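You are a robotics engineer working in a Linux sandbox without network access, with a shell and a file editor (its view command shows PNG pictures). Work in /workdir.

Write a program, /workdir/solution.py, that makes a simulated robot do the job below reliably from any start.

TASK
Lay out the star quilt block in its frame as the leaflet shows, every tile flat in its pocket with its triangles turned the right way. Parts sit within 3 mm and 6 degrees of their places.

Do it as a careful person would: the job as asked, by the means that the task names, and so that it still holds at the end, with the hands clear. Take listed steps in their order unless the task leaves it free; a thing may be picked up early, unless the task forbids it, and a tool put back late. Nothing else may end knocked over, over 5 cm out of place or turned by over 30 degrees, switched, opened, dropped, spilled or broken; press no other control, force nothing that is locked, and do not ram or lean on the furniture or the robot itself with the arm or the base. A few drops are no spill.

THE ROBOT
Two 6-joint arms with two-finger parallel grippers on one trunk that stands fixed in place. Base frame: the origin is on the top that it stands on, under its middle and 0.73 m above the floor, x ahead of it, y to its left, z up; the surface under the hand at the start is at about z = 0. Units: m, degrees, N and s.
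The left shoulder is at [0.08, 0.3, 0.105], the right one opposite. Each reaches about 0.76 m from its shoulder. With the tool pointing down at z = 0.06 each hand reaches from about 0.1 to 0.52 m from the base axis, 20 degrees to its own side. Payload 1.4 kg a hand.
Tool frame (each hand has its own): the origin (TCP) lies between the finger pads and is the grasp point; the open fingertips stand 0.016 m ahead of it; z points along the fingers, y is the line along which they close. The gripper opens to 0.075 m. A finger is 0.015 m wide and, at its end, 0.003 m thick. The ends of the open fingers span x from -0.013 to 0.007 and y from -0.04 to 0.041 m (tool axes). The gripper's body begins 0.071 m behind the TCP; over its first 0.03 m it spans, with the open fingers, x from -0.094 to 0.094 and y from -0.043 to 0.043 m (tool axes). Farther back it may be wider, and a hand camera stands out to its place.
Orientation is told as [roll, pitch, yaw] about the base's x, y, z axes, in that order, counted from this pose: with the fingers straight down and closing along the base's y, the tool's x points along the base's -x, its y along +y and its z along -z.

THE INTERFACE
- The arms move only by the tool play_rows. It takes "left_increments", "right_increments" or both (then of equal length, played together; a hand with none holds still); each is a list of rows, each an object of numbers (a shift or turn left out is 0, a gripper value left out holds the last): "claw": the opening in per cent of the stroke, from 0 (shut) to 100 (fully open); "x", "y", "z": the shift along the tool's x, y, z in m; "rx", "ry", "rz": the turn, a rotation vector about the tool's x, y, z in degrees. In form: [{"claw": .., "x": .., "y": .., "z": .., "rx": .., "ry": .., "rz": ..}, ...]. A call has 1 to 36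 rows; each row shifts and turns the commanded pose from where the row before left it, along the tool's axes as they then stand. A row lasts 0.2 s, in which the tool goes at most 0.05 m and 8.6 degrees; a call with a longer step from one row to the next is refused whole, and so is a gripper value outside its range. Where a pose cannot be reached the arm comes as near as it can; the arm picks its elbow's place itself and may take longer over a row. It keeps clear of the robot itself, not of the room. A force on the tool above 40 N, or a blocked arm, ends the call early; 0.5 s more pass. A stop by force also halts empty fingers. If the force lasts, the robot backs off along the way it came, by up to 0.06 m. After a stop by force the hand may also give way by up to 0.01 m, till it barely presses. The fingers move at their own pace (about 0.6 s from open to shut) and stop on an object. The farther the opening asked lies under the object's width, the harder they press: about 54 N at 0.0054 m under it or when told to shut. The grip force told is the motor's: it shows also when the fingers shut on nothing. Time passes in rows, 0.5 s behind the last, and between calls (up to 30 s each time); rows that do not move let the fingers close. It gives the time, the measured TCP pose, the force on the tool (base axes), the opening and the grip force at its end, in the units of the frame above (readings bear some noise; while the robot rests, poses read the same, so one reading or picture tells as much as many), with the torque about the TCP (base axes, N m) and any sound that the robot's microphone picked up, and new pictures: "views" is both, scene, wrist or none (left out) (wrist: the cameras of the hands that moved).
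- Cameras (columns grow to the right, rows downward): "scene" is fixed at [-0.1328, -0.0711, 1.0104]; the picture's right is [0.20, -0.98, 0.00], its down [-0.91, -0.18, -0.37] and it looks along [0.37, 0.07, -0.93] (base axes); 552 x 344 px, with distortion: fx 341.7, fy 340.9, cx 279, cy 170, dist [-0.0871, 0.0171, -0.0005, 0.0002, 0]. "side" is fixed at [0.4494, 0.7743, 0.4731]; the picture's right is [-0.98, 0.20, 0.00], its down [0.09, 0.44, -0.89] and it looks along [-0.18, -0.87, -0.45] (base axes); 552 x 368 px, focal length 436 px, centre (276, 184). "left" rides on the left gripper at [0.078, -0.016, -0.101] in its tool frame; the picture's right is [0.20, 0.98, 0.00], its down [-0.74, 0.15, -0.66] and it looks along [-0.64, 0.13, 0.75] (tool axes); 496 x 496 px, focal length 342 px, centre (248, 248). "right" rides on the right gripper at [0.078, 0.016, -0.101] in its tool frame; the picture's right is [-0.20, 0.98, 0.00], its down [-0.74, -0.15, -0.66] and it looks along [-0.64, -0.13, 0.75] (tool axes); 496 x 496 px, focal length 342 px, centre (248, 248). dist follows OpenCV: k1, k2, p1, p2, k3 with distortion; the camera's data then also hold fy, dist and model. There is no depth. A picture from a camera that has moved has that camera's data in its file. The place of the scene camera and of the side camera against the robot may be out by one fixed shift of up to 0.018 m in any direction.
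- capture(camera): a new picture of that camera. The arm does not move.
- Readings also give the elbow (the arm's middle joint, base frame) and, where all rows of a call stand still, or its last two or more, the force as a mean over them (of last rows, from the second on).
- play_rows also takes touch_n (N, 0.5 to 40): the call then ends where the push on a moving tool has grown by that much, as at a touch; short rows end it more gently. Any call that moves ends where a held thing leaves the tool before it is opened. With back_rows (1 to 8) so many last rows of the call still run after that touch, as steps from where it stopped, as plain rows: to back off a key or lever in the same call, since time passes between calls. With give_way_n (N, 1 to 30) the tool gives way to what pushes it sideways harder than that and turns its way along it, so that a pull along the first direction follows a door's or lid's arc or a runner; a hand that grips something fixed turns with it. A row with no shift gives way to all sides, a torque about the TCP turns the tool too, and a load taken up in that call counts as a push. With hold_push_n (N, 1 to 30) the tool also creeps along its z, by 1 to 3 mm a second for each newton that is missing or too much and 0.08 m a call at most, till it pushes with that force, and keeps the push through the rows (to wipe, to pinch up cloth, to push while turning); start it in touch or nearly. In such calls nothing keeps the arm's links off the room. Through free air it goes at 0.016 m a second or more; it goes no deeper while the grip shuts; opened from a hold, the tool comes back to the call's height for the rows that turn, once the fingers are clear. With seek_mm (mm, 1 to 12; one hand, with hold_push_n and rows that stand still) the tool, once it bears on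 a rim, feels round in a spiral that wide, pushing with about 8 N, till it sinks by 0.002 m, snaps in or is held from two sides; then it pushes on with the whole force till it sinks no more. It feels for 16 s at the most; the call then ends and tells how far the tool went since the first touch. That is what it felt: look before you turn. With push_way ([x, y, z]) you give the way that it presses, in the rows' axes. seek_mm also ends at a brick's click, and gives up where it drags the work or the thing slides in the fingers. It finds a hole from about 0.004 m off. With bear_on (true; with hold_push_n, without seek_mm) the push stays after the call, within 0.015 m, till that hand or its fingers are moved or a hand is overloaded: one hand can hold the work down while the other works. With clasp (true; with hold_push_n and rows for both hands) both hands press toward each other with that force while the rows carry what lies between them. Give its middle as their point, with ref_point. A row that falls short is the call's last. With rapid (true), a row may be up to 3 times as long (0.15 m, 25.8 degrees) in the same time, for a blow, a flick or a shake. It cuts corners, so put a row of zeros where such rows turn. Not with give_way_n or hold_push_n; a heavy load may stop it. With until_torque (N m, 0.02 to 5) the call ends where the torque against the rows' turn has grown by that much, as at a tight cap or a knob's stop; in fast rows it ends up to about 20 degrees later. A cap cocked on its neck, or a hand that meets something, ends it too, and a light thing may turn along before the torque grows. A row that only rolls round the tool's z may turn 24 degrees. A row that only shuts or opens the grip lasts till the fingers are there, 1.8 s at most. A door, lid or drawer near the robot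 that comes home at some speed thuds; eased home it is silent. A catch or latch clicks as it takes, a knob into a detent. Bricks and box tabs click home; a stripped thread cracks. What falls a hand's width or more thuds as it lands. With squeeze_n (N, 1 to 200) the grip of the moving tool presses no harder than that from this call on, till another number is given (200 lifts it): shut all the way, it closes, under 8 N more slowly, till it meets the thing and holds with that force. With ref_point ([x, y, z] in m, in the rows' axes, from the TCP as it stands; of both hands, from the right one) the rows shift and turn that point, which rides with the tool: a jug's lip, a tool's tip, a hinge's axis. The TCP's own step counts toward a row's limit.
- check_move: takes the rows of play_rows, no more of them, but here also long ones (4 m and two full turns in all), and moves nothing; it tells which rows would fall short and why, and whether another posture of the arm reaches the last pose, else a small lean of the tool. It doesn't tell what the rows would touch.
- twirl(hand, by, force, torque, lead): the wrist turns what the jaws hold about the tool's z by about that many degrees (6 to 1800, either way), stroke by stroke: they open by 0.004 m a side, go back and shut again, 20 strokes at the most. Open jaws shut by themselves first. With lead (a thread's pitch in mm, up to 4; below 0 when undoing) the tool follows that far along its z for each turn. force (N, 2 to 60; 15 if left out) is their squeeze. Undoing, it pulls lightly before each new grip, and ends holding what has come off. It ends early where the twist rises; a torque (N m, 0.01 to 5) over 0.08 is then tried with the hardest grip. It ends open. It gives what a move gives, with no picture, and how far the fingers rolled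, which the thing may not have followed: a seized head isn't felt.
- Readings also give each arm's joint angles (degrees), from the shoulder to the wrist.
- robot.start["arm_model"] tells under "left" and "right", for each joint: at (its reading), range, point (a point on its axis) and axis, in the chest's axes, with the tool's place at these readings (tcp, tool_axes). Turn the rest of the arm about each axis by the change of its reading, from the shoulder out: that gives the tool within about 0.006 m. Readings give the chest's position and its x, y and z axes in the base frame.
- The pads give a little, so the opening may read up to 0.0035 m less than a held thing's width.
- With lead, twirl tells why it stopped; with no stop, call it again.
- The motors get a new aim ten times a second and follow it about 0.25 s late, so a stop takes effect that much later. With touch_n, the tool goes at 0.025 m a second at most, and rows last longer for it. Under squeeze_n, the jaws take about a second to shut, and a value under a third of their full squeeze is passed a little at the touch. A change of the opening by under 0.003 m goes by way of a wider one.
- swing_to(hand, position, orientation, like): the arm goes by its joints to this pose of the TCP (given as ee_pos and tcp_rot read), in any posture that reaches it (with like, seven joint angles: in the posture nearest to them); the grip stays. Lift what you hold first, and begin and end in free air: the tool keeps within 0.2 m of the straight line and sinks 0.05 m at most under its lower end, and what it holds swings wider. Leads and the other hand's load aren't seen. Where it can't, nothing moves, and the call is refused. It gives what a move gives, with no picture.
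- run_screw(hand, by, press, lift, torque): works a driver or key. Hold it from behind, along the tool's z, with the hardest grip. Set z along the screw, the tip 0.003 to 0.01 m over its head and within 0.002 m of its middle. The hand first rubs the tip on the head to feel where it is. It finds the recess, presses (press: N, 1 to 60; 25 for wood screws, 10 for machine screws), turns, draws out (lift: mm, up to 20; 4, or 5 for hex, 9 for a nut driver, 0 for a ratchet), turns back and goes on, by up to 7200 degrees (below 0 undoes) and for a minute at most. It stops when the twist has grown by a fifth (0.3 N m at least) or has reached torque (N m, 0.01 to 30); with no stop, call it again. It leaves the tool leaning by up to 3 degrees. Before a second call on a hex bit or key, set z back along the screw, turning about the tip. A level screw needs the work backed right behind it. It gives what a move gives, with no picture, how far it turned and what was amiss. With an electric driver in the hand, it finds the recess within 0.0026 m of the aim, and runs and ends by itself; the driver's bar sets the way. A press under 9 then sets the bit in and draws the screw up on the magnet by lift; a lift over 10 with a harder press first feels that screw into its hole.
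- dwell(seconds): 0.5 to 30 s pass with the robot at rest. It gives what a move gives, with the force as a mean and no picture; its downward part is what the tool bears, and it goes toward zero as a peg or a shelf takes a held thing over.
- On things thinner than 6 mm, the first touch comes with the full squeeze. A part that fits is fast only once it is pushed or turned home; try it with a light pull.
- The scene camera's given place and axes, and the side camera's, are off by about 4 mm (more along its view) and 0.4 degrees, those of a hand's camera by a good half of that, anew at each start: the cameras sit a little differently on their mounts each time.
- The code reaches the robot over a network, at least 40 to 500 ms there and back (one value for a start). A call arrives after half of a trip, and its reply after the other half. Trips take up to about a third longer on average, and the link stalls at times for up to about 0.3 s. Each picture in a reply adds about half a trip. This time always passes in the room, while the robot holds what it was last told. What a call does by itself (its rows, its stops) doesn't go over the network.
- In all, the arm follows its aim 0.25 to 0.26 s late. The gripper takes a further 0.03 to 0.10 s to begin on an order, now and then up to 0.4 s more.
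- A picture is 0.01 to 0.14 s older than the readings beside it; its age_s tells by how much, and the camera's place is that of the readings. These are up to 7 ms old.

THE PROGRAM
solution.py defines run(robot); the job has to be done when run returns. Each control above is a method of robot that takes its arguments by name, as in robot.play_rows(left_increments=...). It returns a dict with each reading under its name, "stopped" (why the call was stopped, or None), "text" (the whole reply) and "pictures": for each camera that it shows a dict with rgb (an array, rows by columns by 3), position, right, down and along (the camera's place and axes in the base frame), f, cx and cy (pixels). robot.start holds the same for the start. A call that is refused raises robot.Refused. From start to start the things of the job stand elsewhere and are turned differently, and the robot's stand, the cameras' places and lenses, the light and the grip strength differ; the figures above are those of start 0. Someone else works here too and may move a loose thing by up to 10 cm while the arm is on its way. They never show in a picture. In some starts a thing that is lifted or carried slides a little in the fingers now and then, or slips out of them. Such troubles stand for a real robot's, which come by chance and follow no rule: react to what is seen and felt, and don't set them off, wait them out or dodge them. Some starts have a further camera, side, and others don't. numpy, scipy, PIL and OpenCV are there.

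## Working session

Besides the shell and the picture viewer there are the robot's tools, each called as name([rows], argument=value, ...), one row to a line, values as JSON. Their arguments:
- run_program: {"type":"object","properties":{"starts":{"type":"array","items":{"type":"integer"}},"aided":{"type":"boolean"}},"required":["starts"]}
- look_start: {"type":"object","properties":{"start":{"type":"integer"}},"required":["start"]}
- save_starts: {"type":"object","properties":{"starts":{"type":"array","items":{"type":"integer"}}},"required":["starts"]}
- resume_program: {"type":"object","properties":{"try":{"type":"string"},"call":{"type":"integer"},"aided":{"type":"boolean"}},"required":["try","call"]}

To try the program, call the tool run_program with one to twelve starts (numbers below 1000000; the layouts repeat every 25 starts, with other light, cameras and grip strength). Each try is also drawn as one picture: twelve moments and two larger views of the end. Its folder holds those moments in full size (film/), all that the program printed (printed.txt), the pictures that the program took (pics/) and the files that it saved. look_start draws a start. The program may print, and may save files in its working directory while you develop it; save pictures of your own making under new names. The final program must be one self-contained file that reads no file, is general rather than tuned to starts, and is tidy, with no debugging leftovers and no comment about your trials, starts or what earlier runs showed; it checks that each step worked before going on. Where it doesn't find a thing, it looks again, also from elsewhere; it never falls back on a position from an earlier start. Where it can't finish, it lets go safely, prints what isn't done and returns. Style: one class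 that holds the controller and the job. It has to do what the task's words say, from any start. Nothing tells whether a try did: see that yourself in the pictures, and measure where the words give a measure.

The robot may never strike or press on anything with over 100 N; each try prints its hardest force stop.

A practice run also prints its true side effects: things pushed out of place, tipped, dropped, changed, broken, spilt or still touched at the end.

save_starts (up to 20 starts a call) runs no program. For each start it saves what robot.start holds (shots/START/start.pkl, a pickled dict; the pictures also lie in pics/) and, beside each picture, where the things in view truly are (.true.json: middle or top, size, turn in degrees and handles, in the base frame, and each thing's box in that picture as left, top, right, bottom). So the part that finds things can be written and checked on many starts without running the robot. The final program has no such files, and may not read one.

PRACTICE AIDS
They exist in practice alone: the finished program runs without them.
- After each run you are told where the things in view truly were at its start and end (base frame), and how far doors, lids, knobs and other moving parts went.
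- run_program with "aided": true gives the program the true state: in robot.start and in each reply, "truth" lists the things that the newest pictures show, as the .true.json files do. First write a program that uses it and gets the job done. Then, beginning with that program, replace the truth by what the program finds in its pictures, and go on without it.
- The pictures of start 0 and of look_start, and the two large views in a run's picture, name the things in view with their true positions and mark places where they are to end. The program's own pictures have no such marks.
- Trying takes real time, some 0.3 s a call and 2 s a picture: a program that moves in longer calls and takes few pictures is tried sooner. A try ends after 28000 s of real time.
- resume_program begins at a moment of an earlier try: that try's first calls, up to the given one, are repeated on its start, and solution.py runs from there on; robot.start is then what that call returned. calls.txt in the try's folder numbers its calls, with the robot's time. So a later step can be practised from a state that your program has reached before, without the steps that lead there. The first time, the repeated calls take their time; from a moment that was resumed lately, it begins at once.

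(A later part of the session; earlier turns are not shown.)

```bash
        pushed = np.diag(np.r_[np.zeros(len(self.belief) - 3), FRAME_DOUBT ** 2])
        for doubt in (self.doubt, self.doubt + pushed):
            cov = slopes @ doubt @ slopes.T + spread(0.3, 0.05)
            fit = self.match_frame(view, cov, pivot)
            if fit.support + fit.lacking < 30:
                return False
            if fit.share > 0.6 and fit.strain < 40:
                gain = doubt @ slopes.T @ np.linalg.inv(cov)
                self.belief = self.belief + gain @ fit.step
                self.doubt = doubt - gain @ (cov - fit.cov) @ gain.T
                view.eye = self.tool(arm) @ arm.mount
                for tile in self.tiles:
                    if tile.pocket:
                        tile.pose = self.frame() @ tile.seat
                return True
        return False

    def in_sight(self, view, tile):
        points = carry(tile.pose, np.vstack([CORNERS[:4], SPOTS]))
        hidden = self.shaded(view, points, self.boxes_near(tile.pose, tile))
        near = np.linalg.norm(tile.pose[:3, 3] - view.eye[:3, 3]) < 0.3
        return near and not hidden.any() and (sample(view.free, self.project(view, points)) > 0.99).all()

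    def recheck(self, view, tile):
        """Measure a known tile again; forget it if it is no longer there."""
        boxes = self.boxes_near(tile.pose, tile)
        fit = None if tile.rough else self.refine_tile(view, tile.colour, tile.pose, spread(2, 4), boxes)
        if fit is None or fit.share < 0.8 or not fit.good:
            wide = self.fit_tile(view, tile.colour, tile.pose, spread([10, 10, 6], [7, 7, 150]), boxes)
            fit = wide if fit is None or wide.good > fit.good or wide.score > fit.score + 0.03 else fit
        if fit.good:
            self.update_tile(tile, fit.pose)
        elif fit.score < 0.3 or tile.misses >= 2:
            self.forget(tile)
        else:
            tile.misses += 1
        return fit.good

    def refresh(self, view):
        """Bring the list of tiles up to date with a hand camera's picture; gives those that were measured."""
        measured = [tile for tile in self.tiles if self.in_sight(view, tile) and self.recheck(view, tile)]
        for colour in COLOURS:
            for place in self.patches(view, colour):
                fit = self.fit_tile(view, colour, raised(place, 0.003), spread([12, 12, 9], [8, 8, 150]),
                                    self.boxes_near(place))
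                if fit.good:
                    same = [tile for tile in self.loose(colour) if apart(tile.pose, fit.pose) < 0.03]
                    measured.append(same[0] if same else self.new_tile(colour, fit.pose))
                    self.update_tile(measured[-1], fit.pose)
                elif self.lacking(colour) > 0 and fit.score > 0.3:
                    self.add_rough(colour, place)
        for tile in measured:
            for other in self.loose():
                if (np.linalg.norm(gap(tile.pose, other.pose)[:3] * [1, 1, 2.5]) < 0.035
                        and not any(other is seen for seen in measured)):
                    self.forget(other)
        return measured

    def fit_held(self, arm, view):
        """Measure how the tile sits between the fingers."""
        held, tool = arm.held, self.tool(arm)
        axes = np.kron(np.eye(2), tool[:3, :3])
        for cov in (spread([2, 0.7, 2], [1.5, 3, 1.5]), spread([8, 1, 6], [7, 15, 10])):
            fit = self.fit_tile(view, held.colour, tool @ held.grip, axes @ cov @ axes.T)
            held.sure = fit.score > 0.6 and fit.share > 0.6 and fit.seen > 0.4
            if held.sure:
                held.grip = inverse(tool) @ fit.pose
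                break
        self.blot(view, view.free, tool @ held.grip, 0.0015)

    def look(self, arm):
        """Take a picture with a hand's camera and learn all that it shows."""
        picture = self.robot.capture(camera=arm.hand)["pictures"][arm.hand]
        if arm.looks < 6 and arm.opening > STROKE - 0.003:
            self.fit_mount(arm, picture)
        tool = self.tool(arm)
        view = self.view_of(picture, tool @ arm.mount)
        self.mask_gripper(view, tool, arm.opening)
        if arm.held:
            self.fit_held(arm, view)
        view.located = self.locate(arm, view)
        arm.looks += view.located
        view.measured = self.refresh(view) if arm.looks else []
        return view

E
cat > src/5plan.py <<'E'
    # ------------------------------------------------------------------ planning

    def new_grasps(self):
        """Tool poses in a tile's axes, by quarter turn and style."""
        return np.array([[flat(0, 0, 0.006 * abs(np.sin(lean * DEG)) - 0.0005, (90 * quarter + skew) * DEG)
                          @ pose(DOWN) @ pose(spin([0, lean * DEG, 0]), (-aside, 0, 0)) @ pose(at=(0, 0, -FINGERTIP))
                          for lean, aside, skew, _ in STYLES] for quarter in range(4)])

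    def grasps_at(self, T):
        """All grasps of a tile at this pose. The cramped styles take no account of its tilt."""
        return np.where(CRAMPED[:, None, None], flat(*T[:3, 3], yaw_of(T)), T) @ self.grasps

    def aloft(self, tools):
        return raised(tools, CARRY - tools[..., 2, 3] - FINGERTIP * tools[..., 2, 2])

    def hull(self, opening):
        half = np.vstack([FINGER_HULL + [0, opening / 2, 0], BODY_HULL])
        return np.vstack([half, half * [1, -1, 1]])

    def room_around(self, arm, tools):
        """The hand's distance from the leaflet, the walls and the mast at each of these poses."""
        bearing = self.polar(arm, tools)[:, 1, None] + np.array([-25, 0, 25]) * DEG
        motor = carry(tools, WRIST[None] + [0, 0, -0.135]) + 0.095 * np.stack(
            [np.cos(bearing), np.sin(bearing), 0 * bearing], -1)
        points = np.concatenate([carry(tools, self.hull(STROKE)), motor], 1)
        room = np.linalg.norm(points[..., :2] - MAST, axis=-1) - 0.025
        if self.bench is not None:
            x, y, z = np.moveaxis(carry(inverse(self.bench), points), -1, 0)
            front = (LEAFLET_FOOT + LEAFLET_SLOPE * z - x) / np.hypot(1, LEAFLET_SLOPE)
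            leaflet = np.max([front, np.abs(y) - LEAFLET_HALF, z - LEAFLET_TOP], 0)
            room = np.min([room, leaflet, BACK_WALL - x, y - SIDE_WALL], 0)
        return room.min(1)

    def finger_room(self, tools, opening, skip=None):
        """The hand's distance from the table, the board, the frame and the other tiles."""
        points = carry(tools, self.hull(opening))
        boxes = [(self.bench, BOARD_BOX), (self.frame(), FRAME_BOX)]
        boxes += [(tile.pose, HALF + 0.002 * tile.rough) for tile in self.tiles
                  if tile is not skip and apart(tools, tile.pose).min() < 0.16]
        return np.min([points[..., 2]] + [above_box(carry(inverse(T), points), half) for T, half in boxes], 0).min(1)

    def reach_costs(self, arm, tools):
        """How awkward it is for an arm to take these poses and to lift from them."""
        costs = np.full(len(tools), NEVER)
        polar = self.polar(arm, tools)
        likely = (polar[:, 0] < 0.58) & (np.abs(polar[:, 3]) < 130 * DEG)
        if likely.any():
            both = np.concatenate([tools[likely], self.aloft(tools[likely])])
            joints = self.solve(arm, both)[1].reshape(2, -1).min(0)
            room = self.room_around(arm, both).reshape(2, -1).min(0)
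            costs[likely] = (1.5 * ramp(-joints, -10 * DEG, -2 * DEG) + ramp(-room, -0.03, -0.01)
                             + 2 * ramp(-polar[likely, 0], -0.2, -0.12) + NEVER * ((joints < 2 * DEG) | (room < 0.006)))
        return costs

    def crowding(self, tools, skip=None):
        """The cost of what stands near the fingers at these poses."""
        tight, wide = (self.finger_room(tools, opening, skip) for opening in (0.049, 0.057))
        return ramp(-wide, -0.002, 0.002) + 12 * ramp(-tight, -0.0005, 0.004) + NEVER * (tight < -0.008)

    def grasp_costs(self, places, skips):
        """Costs by arm, place, quarter turn and style of holding a tile at these poses."""
        tools = np.array([self.grasps_at(T).reshape(-1, 4, 4) for T in places])
        crowding = np.array([self.crowding(some, skip) for some, skip in zip(tools, skips)])
        costs = np.array([self.reach_costs(arm, tools.reshape(-1, 4, 4)) for arm in self.arms]) + crowding.ravel()
        return costs.reshape(2, len(places), 4, len(STYLES)) + np.array(STYLES)[:, 3]

    def blockers(self, T, skip=None, room=0.046):
        return [tile for tile in self.loose() if tile is not skip and apart(tile.pose, T) < room]

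    def spots(self):
        """Free, flat places where a tile can be put down to be gripped anew."""
        spots = [flat(x, side * y, BOARD_BOX[2] + HALF[2], 0)
                 for x in (-0.08, -0.04, 0, 0.04, 0.08) for y in (0.165, 0.205, 0.245, 0.285) for side in (1, -1)]
        spots += [flat(-0.17, y, HALF[2], 0) for y in np.arange(-0.28, 0.29, 0.04)]
        spots = [self.bench @ spot for spot in spots]
        return [spot for spot in spots if not self.blockers(spot, room=0.066)
                and above_box(carry(inverse(self.frame()), spot[:3, 3]), FRAME_BOX) > 0.04]

    def legs(self, first, second, turns):
        """The cheapest single carry between two sets of places, for each of these quarter turns on the way:
        its cost and its (arm, quarter, style), by first place, second place and turn."""
        both = np.stack([first[:, :, None] + np.roll(second, -turn, 2)[:, None] for turn in turns], 3)
        both = np.moveaxis(both, 0, 3)
        flat_costs = both.reshape(both.shape[:3] + (-1,))
        return flat_costs.min(3), np.stack(np.unravel_index(flat_costs.argmin(3), both.shape[3:]), -1)

    def pick_costs(self, tiles):
        costs = self.grasp_costs([tile.pose for tile in tiles], tiles)
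        costs += np.stack([tile.trouble + 0.3 * tile.rough + tile.misses for tile in tiles], 1)
        return costs + 0.2 * np.array([arm.parked for arm in self.arms])[:, None, None, None]

    def new_move(self, tile, choice, place, turn, pocket=None):
        arm, quarter, style = choice
        return Record(tile=tile, arm=self.arms[arm], choice=tuple(choice), grasp=(quarter, style), pocket=pocket,
                      place=place @ flat(0, 0, 0, turn * np.pi / 2))

    def clear_away(self, tile):
        """A move that takes a tile to any free spot."""
        spots = self.spots()
        cost, choice = self.legs(self.pick_costs([tile]), self.grasp_costs(spots, [None] * len(spots)), range(4))
        _, spot, turn = np.unravel_index(cost.argmin(), cost.shape)
        return self.new_move(tile, choice[0, spot, turn], spots[spot], turn) if cost.min() < NEVER else None

    def choose(self, colour):
        """The next carry: share the tiles out among the pockets, and begin with the easiest."""
        tiles, pockets = self.loose(colour), self.open_pockets(colour)
        seats = [self.frame() @ pocket.seat for pocket in pockets]
        for seat in seats:
            for tile in self.blockers(seat):
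                if tile.colour != colour and tile.trouble.min() < NEVER:
                    return self.clear_away(tile)
        if not tiles:
            return None
        picking = self.pick_costs(tiles)
        placing = self.grasp_costs(seats, [next(iter(self.blockers(seat)), None) for seat in seats])
        placing += np.stack([pocket.trouble for pocket in pockets], 1) + NEVER * CRAMPED
        turns = range(4) if colour == "green" else [0]
        direct, direct_choice = self.legs(picking, placing, turns)
        direct += NEVER * np.array([[bool(self.blockers(seat, tile)) for seat in seats] for tile in tiles])[..., None]
        costs, spots = direct.min(2), self.spots()
        pairs = linear_sum_assignment(costs)
        if costs[pairs].max() > REGRIP and spots:
            resting = self.grasp_costs(spots, [None] * len(spots))
            out, out_choice = self.legs(picking, resting, range(4))
            onward = np.stack([self.legs(np.roll(resting, -turn, 2), placing, turns)[0].min(2) for turn in range(4)], 1)
            detours = out[..., None] + onward + REGRIP
            costs = np.minimum(costs, detours.min((1, 2)))
            pairs = linear_sum_assignment(costs)
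        urgent = np.array([apart(tiles[index].pose, self.frame()) < 0.13 for index in pairs[0]])
        tile, pocket = np.transpose(pairs)[np.argmin(costs[pairs] - 20 * urgent)]
        if costs[tile, pocket] >= NEVER:
            return None
        if costs[tile, pocket] == direct[tile, pocket].min():
            turn = direct[tile, pocket].argmin()
            return self.new_move(tiles[tile], direct_choice[tile, pocket, turn], pockets[pocket].seat, turn,
                                 pockets[pocket])
        spot, turn = np.unravel_index(detours[tile, :, :, pocket].argmin(), detours.shape[1:3])
        return self.new_move(tiles[tile], out_choice[tile, spot, turn], spots[spot], turn)

    def vantages(self, arm, points, rolls):
        """Poses from which the hand's camera sees these points, the best first."""
        bearing = np.arctan2(*(points.mean(0) - arm.points[0])[1::-1])
        tools = np.array([self.from_polar(arm, [radius, bearing + aside * DEG, height, roll * DEG, 0, 0])
                          for radius in np.arange(0.22, 0.49, 0.04) for aside in range(-24, 25, 8)
                          for height in (0.085, 0.115) for roll in rolls])
        local = np.array([carry(inverse(T), points) for T in tools])
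        near = ramp(-np.linalg.norm(local - arm.mount[:3, 3], axis=-1), -0.4, -0.25)
        seen = (sample(arm.window.free, self.project(arm.window, local)) * near).mean(1)
        seen *= (self.solve(arm, tools)[1] > 6 * DEG) & (self.room_around(arm, tools) > 0.03)
        return [tools[index] for index in np.argsort(-seen)[:4] if seen[index] > 0.1]

E
cat > src/6job.py <<'E'
    # ------------------------------------------------------------------ the job

    def scene(self):
        return self.robot.capture(camera="scene")["pictures"]["scene"]

    def look_at(self, arm, points, rolls):
        """Look at some points with a hand's camera; None if the arm finds no pose for it."""
        for tool in self.vantages(arm, points, rolls):
            if self.travel(arm, tool, opening=STROKE):
                return self.look(arm)
        return None

    def stretch(self, arm):
        """Hold the arm out ahead, which uncovers what it hides when parked."""
        self.rise(arm)
        path = self.route(arm, self.from_polar(arm, [0.34, -SIDE[arm.hand] * 10 * DEG, 0.12, 0, 0, 0]))
        return path is not None and self.play(arm, path)

    def take_bearings(self):
        """Find the frame, learn both arms' errors against it, and find the tiles."""
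        pictures = [self.robot.start["pictures"]["scene"]]
        found = [self.find_frame(self.view_of(pictures[0]))]
        self.bench = found[0].pose if found[0].score > 0.3 else None
        for shift_arm in (self.park, self.stretch, self.park):
            for arm in self.arms:
                shift_arm(arm)
            pictures.append(self.scene())
            found.append(self.find_frame(self.view_of(pictures[-1])))
            best = max(found, key=lambda frame: frame.score)
            if best.score > 0.35:
                break
        self.bench = best.pose
        self.belief[-3:] = *best.pose[:2, 3], yaw_of(best.pose)
        for arm in sorted(self.arms, key=lambda arm: np.hypot(*(best.pose[:3, 3] - arm.points[0])[:2])):
            for rolls in ((-20, 0, 20), (60, 90), (-60, -90), (-40, 40), (0,)):
                if arm.looks < 3:
                    self.look_at(arm, carry(self.frame(), np.array([p.seat[:3, 3] for p in self.pockets])), rolls)
        self.bench = self.frame()
        self.scene_fix = pose(at=self.bench[:3, 3] - best.pose[:3, 3])
        for picture in pictures[::-1]:
            self.survey(picture)
        return any(arm.looks for arm in self.arms)

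    def searches(self, colour):
        """Ever wider ways of looking for a tile that is not known; pauses after each."""
        for shift_arm in (self.park, self.stretch):
            for arm in self.arms:
                shift_arm(arm)
            self.survey(self.scene())
            yield
        self.duds = []
        for x in (0, -0.14, 0.12):
            for y in np.arange(-0.45, 0.46, 0.15):
                points = carry(self.bench, SQUARE * [0.05, 0.06, 0] + [x, y, 0.025])
                arm = min(self.arms, key=lambda arm: np.hypot(*(points.mean(0) - arm.points[0])[:2]))
                self.look_at(arm, points, (-60, 0, 60))
                yield

    def has_tile(self, arm):
        """Whether the fingers still stand as far apart as a tile is wide."""
        if arm.held and arm.opening < 0.037:
            arm.held = None
        return arm.held is not None

    def approach(self, move):
        """Bring the open fingers round a tile, by sight. False if the plan no longer holds."""
        arm, tile = move.arm, move.tile
        planned, goal = tile.pose, self.grasps_at(tile.pose)[move.grasp]
        if not self.travel(arm, self.aloft(goal), then=[goal], opening=STROKE):
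            tile.trouble[move.choice] += NEVER
            return False
        crowding = self.crowding(goal[None], tile)[0]
        for stage in range(5):
            if not any(tile is seen for seen in self.look(arm).measured):
                if not self.knows(tile):
                    self.duds.append((tile.colour, planned))
                tile.trouble[move.choice[:2]] += 3
                return False
            if tile.colour == "green":
                tile.pose = tile.pose @ flat(0, 0, 0, np.round(yaw_of(inverse(tile.pose) @ planned) / np.pi * 2)
                                             * np.pi / 2)
            change, goal = gap(planned, tile.pose), self.grasps_at(tile.pose)[move.grasp]
            if (tile.pocket or np.hypot(*change[:2]) > 0.015 or np.abs(change[3:]).max() > 10 * DEG
                    or self.crowding(goal[None], tile)[0] > crowding + 2):
                tile.trouble[move.choice] += 0.1
                return False
            way = np.array([0, 0, 1]) if CRAMPED[move.grasp[1]] else tile.pose[:3, 2]
            over = nudged(goal, np.r_[0.019 * way, 0, 0, 0])
            if stage and self.misfit(arm, over, 0.002, 0.004, 2 * DEG)[1] < 1:
                if self.settle(arm, goal, level=0.0018, height=0.0012, turn=2 * DEG):
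                    return True
                break
            widths = np.array([0.06, 0.056, 0.052, 0.049]) + (0.008 if STYLES[move.grasp[1]][2] else 0)
            opening = next((w for w in widths if self.finger_room(goal[None], w, tile)[0] > 0.0015), widths[-1])
            self.settle(arm, over, level=0.0012, height=0.003, opening=opening if stage == 0 else None)
        tile.trouble[move.choice] += 4
        return False

    def pick(self, move):
        arm, tile = move.arm, move.tile
        if self.approach(move):
            grip = inverse(self.grasps_at(tile.pose)[move.grasp]) @ tile.pose
            self.set_grip(arm, 0.03)
            if 0.037 < arm.opening < 0.056:
                arm.held = Record(colour=tile.colour, grip=grip, sure=False)
                self.forget(tile)
                self.shift(arm, [0, 0, 0.012, 0, 0, 0], pace=0.006)
            else:
                tile.trouble[move.choice] += 4
                tile.rough = True
                self.set_grip(arm, 0.052)
        self.rise(arm)
        return self.has_tile(arm)

    def let_go(self, arm):
        """Open the fingers a little, draw them out upwards, and see where the tile lies."""
        tile = self.new_tile(arm.held.colour, self.tool(arm) @ arm.held.grip)
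        tile.rough, arm.held = False, None
        self.set_grip(arm, max(arm.opening + 0.004, 0.0495))
        self.shift(arm, [0, 0, 0.016, 0, 0, 0], pace=0.005)
        self.rise(arm)
        self.doubt[-3:, -3:] += np.diag([0.0005, 0.0005, 0.2 * DEG]) ** 2
        self.look(arm)
        return tile

    def insert(self, move):
        """Carry the held tile to its pocket, line it up by sight and set it in."""
        arm = move.arm

        def goal(height):
            return raised(self.frame() @ move.place, height) @ inverse(arm.held.grip)

        def watch():
            view = self.look(arm) if self.has_tile(arm) else None
            return view is not None and view.located and arm.held.sure and square()

        def square():
            closing = np.abs(arm.held.grip[1, :2]).max()
            return closing > np.cos(6 * DEG) and not self.blockers(self.frame() @ move.place)

        if not self.travel(arm, self.aloft(goal(0)), then=[goal(0)]) or not watch():
            return False
        for attempt in range(4):
            if not self.has_tile(arm) or self.crowding(goal(0)[None])[0] > 8:
                return False
            if attempt == 0:
                self.settle(arm, goal(0.027), level=0.0015, height=0.004)
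            for _ in range(5):
                if not self.has_tile(arm):
                    return False
                self.settle(arm, goal(0.0105), level=0.0006, height=0.0015, turn=0.8 * DEG)
                if not watch():
                    return False
                if self.misfit(arm, goal(0.0105), 0.0009, 0.0025, 1.2 * DEG)[1] < 1:
                    break
            self.lower(arm, goal(0))
            if not watch():
                return False
            off = inverse(self.frame() @ move.place) @ self.tool(arm) @ arm.held.grip
            if carry(off, CORNERS[4:])[:, 2].max() < CORNERS[4, 2] + 0.0035:
                return self.let_go(arm).pocket is not None
            self.shift(arm, [0, 0, 0.006 + max(0, gap(arm.aim, arm.read)[2]), 0, 0, 0])
        return False

    def lower(self, arm, goal):
        """Sink to a pose at which the held tile rests on something, and press lightly."""
        for _ in range(3):
            step = gap(self.tool(arm), goal)
            if step[2] > -0.0006 or gap(arm.aim, arm.read)[2] > 0.007:
                break
            if not self.shift(arm, [0.5 * step[0], 0.5 * step[1], step[2] - 0.001, 0, 0, 0], pace=0.003):
                break

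    def set_aside(self, move):
        """Put the held tile down on a free spot, on the planned one if that can be done."""
        arm, grasp = move.arm, self.grasps[move.grasp]
        self.rise(arm)
        places = [spot @ flat(0, 0, 0, turn * np.pi / 2) for spot in self.spots() for turn in range(4)]
        places = np.array(places + [move.place] * (move.pocket is None))
        tools = places @ grasp
        costs = self.reach_costs(arm, tools) + self.crowding(tools) + 3 * apart(places, self.tool(arm))
        costs[-1] -= 10 * (move.pocket is None)
        for index in np.argsort(costs)[:12]:
            if costs[index] < NEVER / 2 and self.travel(arm, self.aloft(tools[index]), then=[tools[index]]):
                if self.has_tile(arm):
                    self.look(arm)
                if not self.has_tile(arm):
                    return
                if not self.blockers(places[index], room=0.058):
                    bottom = carry(tools[index] @ arm.held.grip, HALF * np.sign(CORNERS))[:, 2].min()
                    goal = raised(tools[index], max(places[index][2, 3] - HALF[2] - bottom, -0.004))
                    self.settle(arm, raised(goal, 0.008), level=0.003, height=0.003, turn=2 * DEG)
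                    self.lower(arm, goal)
                    break
            if not self.has_tile(arm):
                return
        if self.has_tile(arm):
            self.let_go(arm)

    def carry_out(self, move):
        arm = move.arm
        if not self.pick(move):
            return
        if move.pocket and not self.insert(move):
            move.pocket.trouble[move.choice[0]] += 0.5
        if self.has_tile(arm):
            self.set_aside(move)

    def inspect(self):
        """Look over the finished block once more. False if a tile has left its place."""
        unchecked = [tile for tile in self.tiles if tile.pocket]
        for attempt in range(6):
            if unchecked:
                points = np.array([tile.pose[:3, 3] for tile in unchecked[:4]])
                arm = min(self.arms, key=lambda arm: np.hypot(*(points.mean(0) - arm.points[0])[:2]))
                view = self.look_at(arm, points, (-90, -45, 0, 45, 90))
                measured = view.measured if view else []
                unchecked = [tile for tile in unchecked[1:] + unchecked[:1] if not any(tile is seen for seen in measured)]
        return not any(self.open_pockets(colour) for colour in COLOURS)

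    def lay_out(self):
        """Fill the pockets colour by colour, in the leaflet's order."""
        left_out, search = set(), None
        for _ in range(400):
            colour = next((c for c in COLOURS if self.open_pockets(c) and c not in left_out), None)
            if colour is None:
                if left_out or self.inspect():
                    return
                continue
            move = self.choose(colour)
            if move:
                placed = len(self.open_pockets(colour))
                self.carry_out(move)
                search = None if len(self.open_pockets(colour)) < placed else search
                continue
            search = search or self.searches(colour)
            if next(search, "nowhere") == "nowhere":
                left_out.add(colour)
                search = None

    def run(self):
        try:
            if self.take_bearings():
                self.lay_out()
        except self.robot.Refused as refusal:
            print("The robot refused a call:", refusal)
        for arm in self.arms:
            if self.has_tile(arm):
                self.lower(arm, raised(self.tool(arm), SEAT - CARRY))
                self.let_go(arm)
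            self.park(arm)
        missing = [pocket for colour in COLOURS for pocket in self.open_pockets(colour)]
        for pocket in missing:
            print(f"Not done: the {pocket.colour} tile in row {pocket.row + 1}, column {pocket.column + 1}.")
        if not missing:
            print("The star block is laid out.")


def run(robot):
    QuiltBlock(robot).run()
E
python - <<'E'
p='/workdir/src/1head.py'; s=open(p).read()
s=s.replace("from scipy.spatial","from scipy.optimize import linear_sum_assignment\nfrom scipy.spatial")
s=s.replace('''NEVER = 1000.0
''','''# Grasp styles: lean about the closing line, shift off the middle, skew to the flanks, and cost.
# The shifted ones are for tiles in cramped places, which are then put down and gripped anew.
STYLES = ((0, 0, 0, 0), (-10, 0, 0, 0.2), (10, 0, 0, 0.3), (-20, 0, 0, 0.7), (20, 0, 0, 0.9),
          (15, 0.011, 0, 1.5), (25, 0.011, 0, 2), (15, 0.009, 20, 3), (15, 0.009, -20, 3),
          (25, 0.009, 20, 3.5), (25, 0.009, -20, 3.5))
CRAMPED = np.array(STYLES)[:, 1] > 0
REGRIP = 4.0
NEVER = 1000.0
''')
open(p,'w').write(s)
E
cat > dev/tail.py <<'E'


# ---- dev tail
import pickle, time, traceback
LOG = []
NOTES = []
def say(*a):
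    NOTES.append('%d ' % len(LOG) + ' '.join(str(x) for x in a))
def mm(v): return np.round(np.asarray(v) * 1000, 1)
def twist(v): return np.round(np.asarray(v) * np.r_[[1000] * 3, [1 / DEG] * 3], 1)
def brief(T): return '(%.1f %.1f %.1f y%.1f t%.1f)' % (*(T[:3, 3] * 1000), yaw_of(T) / DEG, tilt_of(T) / DEG)

class Logged:
    def __init__(s, robot):
        s.r = robot; s.start = robot.start; s.Refused = robot.Refused; LOG.append(('start', {}, robot.start))
    def __getattr__(s, name):
        def call(**k):
            o = getattr(s.r, name)(**k)
            c = dict(o); c['pictures'] = {n: dict(p, rgb=cv2.imencode('.png', p['rgb'])[1]) for n, p in o.get('pictures', {}).items()}
            LOG.append((name, k, c))
            if o.get('stopped'): say('STOPPED', o['stopped'])
            if name == 'play_rows' and 'out of reach' in o['text']: say('SHORT', [l for l in o['text'].split('\n') if 'out of reach' in l])
            return o
        return call

class Dev(QuiltBlock):
    LIMIT = 10 ** 9
    def choose(s, colour):
        t = time.process_time(); m = super().choose(colour)
        if m: say('PLAN', colour, m.arm.hand, brief(m.tile.pose), 'rough' * m.tile.rough, 'grasp', m.grasp[0], STYLES[m.grasp[1]][:3], '->', (m.pocket.row, m.pocket.column) if m.pocket else brief(m.place), 'cpu %.1f' % (time.process_time() - t))
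        else: say('PLAN', colour, None, len(s.loose(colour)))
        return m
    def carry_out(s, m):
        s.count = getattr(s, 'count', 0) + 1
        if s.count > s.LIMIT: raise s.robot.Refused('limit')
        super().carry_out(m)
    def match_frame(s, view, cov, pivot):
        f = super().match_frame(view, cov, pivot); s.ff = f; return f
    def look(s, arm):
        t = time.process_time(); v = super().look(arm); f = s.ff
        say('  look', arm.hand, 'loc' if v.located else 'NOLOC', 'sup %.0f/%.2f strain %.0f' % (f.support, f.share, f.strain), twist(f.step), 'meas', len(v.measured), 'tiles', len(s.tiles),
            ('held %s %s' % (arm.held.sure, brief(inverse(s.frame()) @ s.tool(arm) @ arm.held.grip))) if arm.held else '', 'cpu %.1f' % (time.process_time() - t))
        return v
    def settle(s, arm, goal, **k):
        n = len(LOG); r = super().settle(arm, goal, **k); say('    settle', r, len(LOG) - n, twist(gap(s.tool(arm), goal))); return r
    def lower(s, arm, goal):
        n = len(LOG); super().lower(arm, goal); say('    lower', len(LOG) - n, twist(gap(s.tool(arm), goal)), 'press', mm(gap(arm.aim, arm.read)[:3]), LOG[-1][2].get(arm.hand + '_ft_force'))
    def pick(s, m):
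        r = super().pick(m); say(' pick', r, 'width', m.arm.opening); return r
    def insert(s, m):
        r = super().insert(m); say(' insert', r); return r
    def let_go(s, arm):
        t = super().let_go(arm); say(' let go', brief(inverse(s.frame()) @ t.pose), 'seated' if t.pocket else 'loose', 'known' if s.knows(t) else 'UNKNOWN'); return t
    def take_bearings(s):
        r = super().take_bearings(); say('FRAME', brief(s.bench), 'fix', mm(s.scene_fix[:3, 3]), [len(s.loose(c)) for c in COLOURS]); return r

def run(robot):
    try:
        Dev(Logged(robot)).run()
    except Exception:
        say(traceback.format_exc()); print(traceback.format_exc()[-700:])
    finally:
        pickle.dump(LOG, open('log.pkl', 'wb')); open('notes.txt', 'w').write('\n'.join(NOTES) + '\n')
E
cat > dev/build.sh <<'E'
#!/bin/bash
cd /workdir; cat src/[1-6]*.py > solution.py
if [ "$1" = dev ]; then cat dev/tail.py >> solution.py; [ -n "$2" ] && echo "Dev.LIMIT = $2" >> solution.py; fi
python -m py_compile solution.py && wc -l solution.py
E
chmod +x dev/build.sh; dev/build.sh dev 3
cat > dev/lib.py <<'E'
import sys,glob; sys.path.insert(0,'/workdir/dev')
from common import *
from mont import mont
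exec(''.join(open(f).read() for f in sorted(glob.glob('/workdir/src/[1-6]*.py'))))
exec(open('/workdir/dev/tail.py').read())
np.set_printoptions(suppress=True,linewidth=170,precision=2)
FY=pickle.load(open('/workdir/dev/fy.pkl','rb'))
def tpose(t): return flat(*t['centre'],np.radians(t['yaw']+180))
def offline(st): return QuiltBlock(Record(start=st))
E
cat > dev/t11.py <<'E'
from lib import *
import time
def test(s,st,pic):
    q=offline(st); t=time.time(); f=q.find_frame(q.view_of(pic)); F=flat(.302,FY[s],0,0)
    q.bench=F; q.belief[-3:]=.302,FY[s],0; q.scene_fix=pose(at=F[:3,3]-f.pose[:3,3]); q.survey(pic)
    TT=truth(s); errs=[];yb=0;ghost=[]
    for tl in q.tiles:
        c=min(TT,key=lambda t:apart(tpose(t),tl.pose)); d=apart(tpose(c),tl.pose)
        if d>0.02 or not c['name'].startswith(tl.colour): ghost.append(tl.colour+brief(tl.pose)); continue
        errs.append(d); yb+=abs(wrap(yaw_of(tl.pose)-yaw_of(tpose(c)),np.pi/2 if tl.colour=='green' else 2*np.pi))>10*DEG
    print(s,'score %.2f'%f.score,twist(gap(F,f.pose))[[0,1,5]],'found',len(errs),'max %.0f'%(max(errs)*1000),'badyaw',yb,ghost,'%.1fs'%(time.time()-t),[a.mount_support.round() for a in q.arms])
for s in range(25): test(s,start(s),start(s)['pictures']['scene'])
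for s in (0,1,2,3,15,23):
    L=pickle.load(open(f'/workdir/runs/005_start{s}/log.pkl','rb')); test(s,L[0][2],L[-1][2]['pictures']['scene'])
E
cd dev; python t11.py
```

```text
1389 solution.py
0 score 0.85 [ 1.3  9.1 -0. ] found 14 max 8 badyaw 1 [] 0.7s [np.float64(60.0), np.float64(71.0)]
1 score 0.35 [-1.6  5.4 -0.3] found 16 max 7 badyaw 0 [] 0.8s [np.float64(72.0), np.float64(45.0)]
2 score 0.83 [  4.1 -13.8   0. ] found 13 max 6 badyaw 0 [] 0.6s [np.float64(71.0), np.float64(68.0)]
3 score 0.83 [ 11.1 -10.2   0.1] found 12 max 8 badyaw 0 [] 0.7s [np.float64(67.0), np.float64(70.0)]
4 score 0.39 [-4.5 11.2  0.3] found 16 max 6 badyaw 0 [] 0.8s [np.float64(70.0), np.float64(50.0)]
5 score 0.55 [-10.7  -1.4  -0. ] found 16 max 5 badyaw 0 [] 0.7s [np.float64(70.0), np.float64(58.0)]
6 score 0.43 [-1.4 -5.2  0.4] found 16 max 10 badyaw 0 [] 0.8s [np.float64(68.0), np.float64(60.0)]
7 score 0.50 [ 5.7  6.4 -0.1] found 16 max 8 badyaw 0 [] 0.7s [np.float64(70.0), np.float64(55.0)]
8 score 0.81 [ 3.1 -4.7  0.1] found 14 max 9 badyaw 0 [] 0.6s [np.float64(66.0), np.float64(70.0)]
9 score 0.85 [ 7.8 -5.4  0.3] found 15 max 8 badyaw 0 [] 0.7s [np.float64(67.0), np.float64(67.0)]
10 score 0.83 [ 1.6 -0.4 -0. ] found 13 max 5 badyaw 1 [] 0.6s [np.float64(68.0), np.float64(65.0)]
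11 score 0.82 [-0.5  3.4 -0.3] found 14 max 6 badyaw 0 [] 0.7s [np.float64(67.0), np.float64(67.0)]
12 score 0.81 [-9.7 -4.8  0.2] found 13 max 2 badyaw 0 [] 0.6s [np.float64(71.0), np.float64(70.0)]
13 score 0.80 [-1.5 -1.6  0.5] found 15 max 4 badyaw 0 [] 0.7s [np.float64(69.0), np.float64(67.0)]
14 score 0.52 [5.1 1.2 0. ] found 16 max 4 badyaw 0 [] 0.7s [np.float64(71.0), np.float64(60.0)]
15 score 0.83 [-13.4 -10.9  -0.1] found 15 max 5 badyaw 3 [] 0.7s [np.float64(71.0), np.float64(69.0)]
16 score 0.81 [5.6 4.7 0.1] found 13 max 3 badyaw 0 [] 0.6s [np.float64(69.0), np.float64(68.0)]
17 score 0.86 [8.  3.2 0.2] found 14 max 5 badyaw 1 [] 0.7s [np.float64(64.0), np.float64(65.0)]
18 score 0.56 [-6.4  5.3 -0.5] found 16 max 9 badyaw 0 [] 0.7s [np.float64(69.0), np.float64(55.0)]
19 score 0.86 [15.1 -1.2 -0.4] found 14 max 6 badyaw 1 [] 0.7s [np.float64(66.0), np.float64(70.0)]
20 score 0.83 [5.4 8.6 0.1] found 15 max 6 badyaw 1 [] 0.7s [np.float64(65.0), np.float64(71.0)]
21 score 0.55 [12.3  4.9 -0.2] found 16 max 7 badyaw 0 [] 0.7s [np.float64(72.0), np.float64(56.0)]
22 score 0.81 [-2.4  5.   0.2] found 13 max 3 badyaw 0 [] 0.6s [np.float64(62.0), np.float64(69.0)]
23 score 0.84 [ 2.9 -0.3 -0.2] found 14 max 5 badyaw 1 [] 0.6s [np.float64(71.0), np.float64(69.0)]
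24 score 0.57 [-9.3 -9.7  0.2] found 16 max 5 badyaw 0 [] 0.8s [np.float64(68.0), np.float64(54.0)]
0 score 0.84 [ 1.4  9.2 -0. ] found 16 max 8 badyaw 1 [] 0.8s [np.float64(60.0), np.float64(71.0)]
1 score 0.81 [-1.7  5.  -0.4] found 11 max 7 badyaw 0 [] 0.5s [np.float64(72.0), np.float64(45.0)]
2 score 0.83 [  4.3 -13.6  -0. ] found 13 max 5 badyaw 0 [] 0.6s [np.float64(71.0), np.float64(68.0)]
3 score 0.82 [ 11.2 -10.2   0. ] found 16 max 9 badyaw 0 [] 0.7s [np.float64(67.0), np.float64(70.0)]
15 score 0.82 [-13.3 -10.9  -0. ] found 15 max 5 badyaw 1 [] 0.7s [np.float64(71.0), np.float64(69.0)]
23 score 0.84 [ 2.9 -0.1 -0.1] found 14 max 5 badyaw 1 [] 0.6s [np.float64(71.0), np.float64(69.0)]
```

run_program(starts=[13], aided=true)

```text
start 13: the program ran to its end; ended at 88 s after 79 calls; force stops 0; side effects: none; picture: runs/008_start13/film.png
truly, at the start (base frame, m): blue pinwheel tile middle [0.137, -0.119, 0.01], turned 5.0 degrees; blue pinwheel tile middle [0.267, -0.245, 0.021], turned 138.0 degrees; blue pinwheel tile middle [0.305, -0.327, 0.021], turned -149.0 degrees; blue pinwheel tile middle [0.382, 0.168, 0.021], turned -91.0 degrees; gold point tile middle [0.222, 0.242, 0.021], turned 0.0 degrees; gold point tile middle [0.394, -0.259, 0.021], turned -18.0 degrees; gold point tile middle [0.198, 0.165, 0.021], turned 33.0 degrees; gold point tile middle [0.287, -0.17, 0.021], turned -143.0 degrees; gold point tile middle [0.155, -0.385, 0.01], turned -171.0 degrees; gold point tile middle [0.153, -0.208, 0.017], turned -35.0 degrees; gold point tile middle [0.349, 0.315, 0.021], turned 69.0 degrees; gold point tile middle [0.302, 0.168, 0.021], turned -89.0 degrees; green square tile middle [0.393, 0.231, 0.021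], turned 91.0 degrees; green square tile middle [0.382, -0.168, 0.021], turned 177.0 degrees; green square tile middle [0.302, 0.242, 0.021], turned -178.0 degrees; green square tile middle [0.24, 0.332, 0.021], turned 65.0 degrees
truly, at the end (base frame, m): blue pinwheel tile middle [0.327, 0.026, 0.029], turned 90.0 degrees; blue pinwheel tile middle [0.267, -0.245, 0.021], turned 138.0 degrees; blue pinwheel tile middle [0.305, -0.327, 0.021], turned -150.0 degrees; blue pinwheel tile middle [0.382, 0.168, 0.021], turned -91.0 degrees; gold point tile middle [0.222, 0.242, 0.021], turned 0.0 degrees; gold point tile middle [0.394, -0.259, 0.021], turned -18.0 degrees; gold point tile middle [0.198, 0.165, 0.021], turned 33.0 degrees; gold point tile middle [0.287, -0.17, 0.021], turned -144.0 degrees; gold point tile middle [0.155, -0.385, 0.01], turned -171.0 degrees; gold point tile middle [0.153, -0.208, 0.017], turned -35.0 degrees; gold point tile middle [0.349, 0.315, 0.021], turned 69.0 degrees; gold point tile middle [0.302, 0.168, 0.021], turned -89.0 degrees; green square tile middle [0.393, 0.231, 0.021], turned 91.0 degrees; green square tile middle [0.382, -0.168, 0.021], turned 177.0 degrees; green square tile middle [0.302, 0.242, 0.021], turned -178.0 degrees; green square tile middle [0.24, 0.332, 0.021], turned 65.0 degrees
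The robot refused a call: limit
Not done: the blue tile in row 2, column 3.
Not done: the blue tile in row 3, column 2.
Not done: the blue tile in row 3, column 3.
Not done: the gold tile in row 1, column 2.
Not done: the gold tile in row 1, column 3.
Not done: the gold tile in row 2, column 1.
Not done: the gold tile in row 2, column 4.
Not done: the gold tile in row 3, column 1.
Not done: the gold tile in row 3, column 4.
Not done: the gold tile in row 4, column 2.
Not done: the gold tile in row 4, column 3.
Not done: the green tile in row 1, column 1.
Not done: the green tile in row 1, column 4.
Not done: the green tile in row 4, column 1.
Not done: the green tile in row 4, column 4.
```

```bash
cd /workdir; cat $(ls -d runs/*/ | tail -1)notes.txt | cut -c1-200
```

```text
9   look right loc sup 231/0.98 strain 0 [ 1.6  0.3  0.6  0.5  0.7 -1. ] meas 0 tiles 2  cpu 0.4
12   look right loc sup 239/0.96 strain 6 [ 0.3  1.4  0.1 -0.  -0.1  0.5] meas 1 tiles 4  cpu 0.2
15   look right loc sup 236/0.96 strain 10 [-2.2  1.  -0.3  0.  -0.1  0.4] meas 1 tiles 5  cpu 0.1
20   look left loc sup 216/0.94 strain 3 [-4.  -8.2  2.  -0.6 -2.8  0.1] meas 0 tiles 6  cpu 0.4
23   look left loc sup 234/0.96 strain 3 [-0.8 -1.  -0.1 -0.2  0.  -0.3] meas 1 tiles 6  cpu 0.1
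26   look left loc sup 248/0.98 strain 3 [ 1.4  1.   1.  -0.  -0.   0.1] meas 0 tiles 6  cpu 0.1
26 FRAME (303.9 1.2 0.0 y0.2 t0.0) fix [ 3.4  2.8 -0. ] [5, 7, 4]
26 PLAN blue left (371.7 135.8 19.0 y0.0 t0.0) rough grasp 3 (0, 0, 0) -> (2, 1) cpu 0.1
29   look left loc sup 145/0.94 strain 6 [-2.1  3.1 -2.2  0.3  0.3 -0.1] meas 1 tiles 15  cpu 0.2
29  pick False width 0.075
29 PLAN blue left (169.2 -118.0 19.0 y0.0 t0.0) rough grasp 2 (0, 0, 0) -> (2, 2) cpu 0.1
32   look left NOLOC sup 6/1.00 strain 1 [ 0.4 -2.3  2.2 -0.5 -0.1 -0. ] meas 1 tiles 15  cpu 0.1
32  pick False width 0.075
32 PLAN blue left (142.8 -122.8 18.8 y-174.6 t4.2)  grasp 0 (0, 0, 0) -> (1, 1) cpu 0.1
35   look left NOLOC sup 0/0.00 strain 0 [-0.  0.  0. -0. -0.  0.] meas 2 tiles 15  cpu 0.1
37     settle True 2 [0.7 0.9 0.5 0.2 0.1 0.1]
38   look left NOLOC sup 0/0.00 strain 0 [-0. -0.  0. -0. -0.  0.] meas 1 tiles 15  cpu 0.1
41     settle True 3 [-0.7 -0.2 -0.9 -0.1 -0.1 -0.2]
42   look left NOLOC sup 0/0.00 strain 0 [ 0. -0.  0.  0.  0. -0.] meas 1 tiles 15  cpu 0.1
43     settle True 1 [-0.1 -0.3  0.3  0.3 -0.1 -0.2]
46  pick True width 0.043
49   look left loc sup 161/0.92 strain 1 [ 0.1 -0.5  0.4 -0.   0.  -0. ] meas 0 tiles 14 held True (21.9 25.5 68.0 y-90.6 t0.7) cpu 0.1
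51     settle True 2 [-0.3 -0.3 -2.2  0.   0.1 -0. ]
53     settle True 2 [ 0.  -0.5 -1.   0.1  0.2 -0.1]
54   look left loc sup 151/0.93 strain 2 [-0.3  0.2  0.7  0.  -0.1 -0.1] meas 0 tiles 14 held True (26.7 27.4 41.4 y-89.2 t1.1) cpu 0.1
61     settle False 7 [-1.1  0.1 -1.6  0.1  0.2  0.1]
62   look left loc sup 155/0.93 strain 0 [-0.4  0.2 -0.5  0.1  0.  -0.1] meas 0 tiles 14 held True (27.9 25.9 41.6 y-90.0 t0.4) cpu 0.1
69     settle True 7 [-0.2 -0.3  0.4 -0.1 -0.1 -0. ]
70   look left loc sup 153/0.93 strain 1 [-0.  -0.2 -0.  -0.  -0.1  0. ] meas 0 tiles 14 held True (26.5 26.7 39.0 y-89.7 t0.4) cpu 0.1
73     lower 3 [-0.4 -0.5 -1.7  0.1  0.6 -0.4] press [0.4 0.  9.1] [-1.3, 1.6, 3.9]
74   look left loc sup 146/0.94 strain 4 [ 0.3 -0.1 -0.5 -0.1  0.   0.1] meas 0 tiles 14 held True (26.6 27.2 31.5 y-89.4 t0.9) cpu 0.1
78   look left loc sup 188/0.94 strain 1 [-0.6  0.9  0.3  0.2  0.1  0.1] meas 1 tiles 15  cpu 0.1
78  let go (25.8 27.1 29.0 y-89.8 t0.0) seated known
78  insert True
78 PLAN blue left (378.9 171.0 20.8 y90.0 t0.0)  grasp 0 (0, 0, 0) -> (2, 1) cpu 0.1
```

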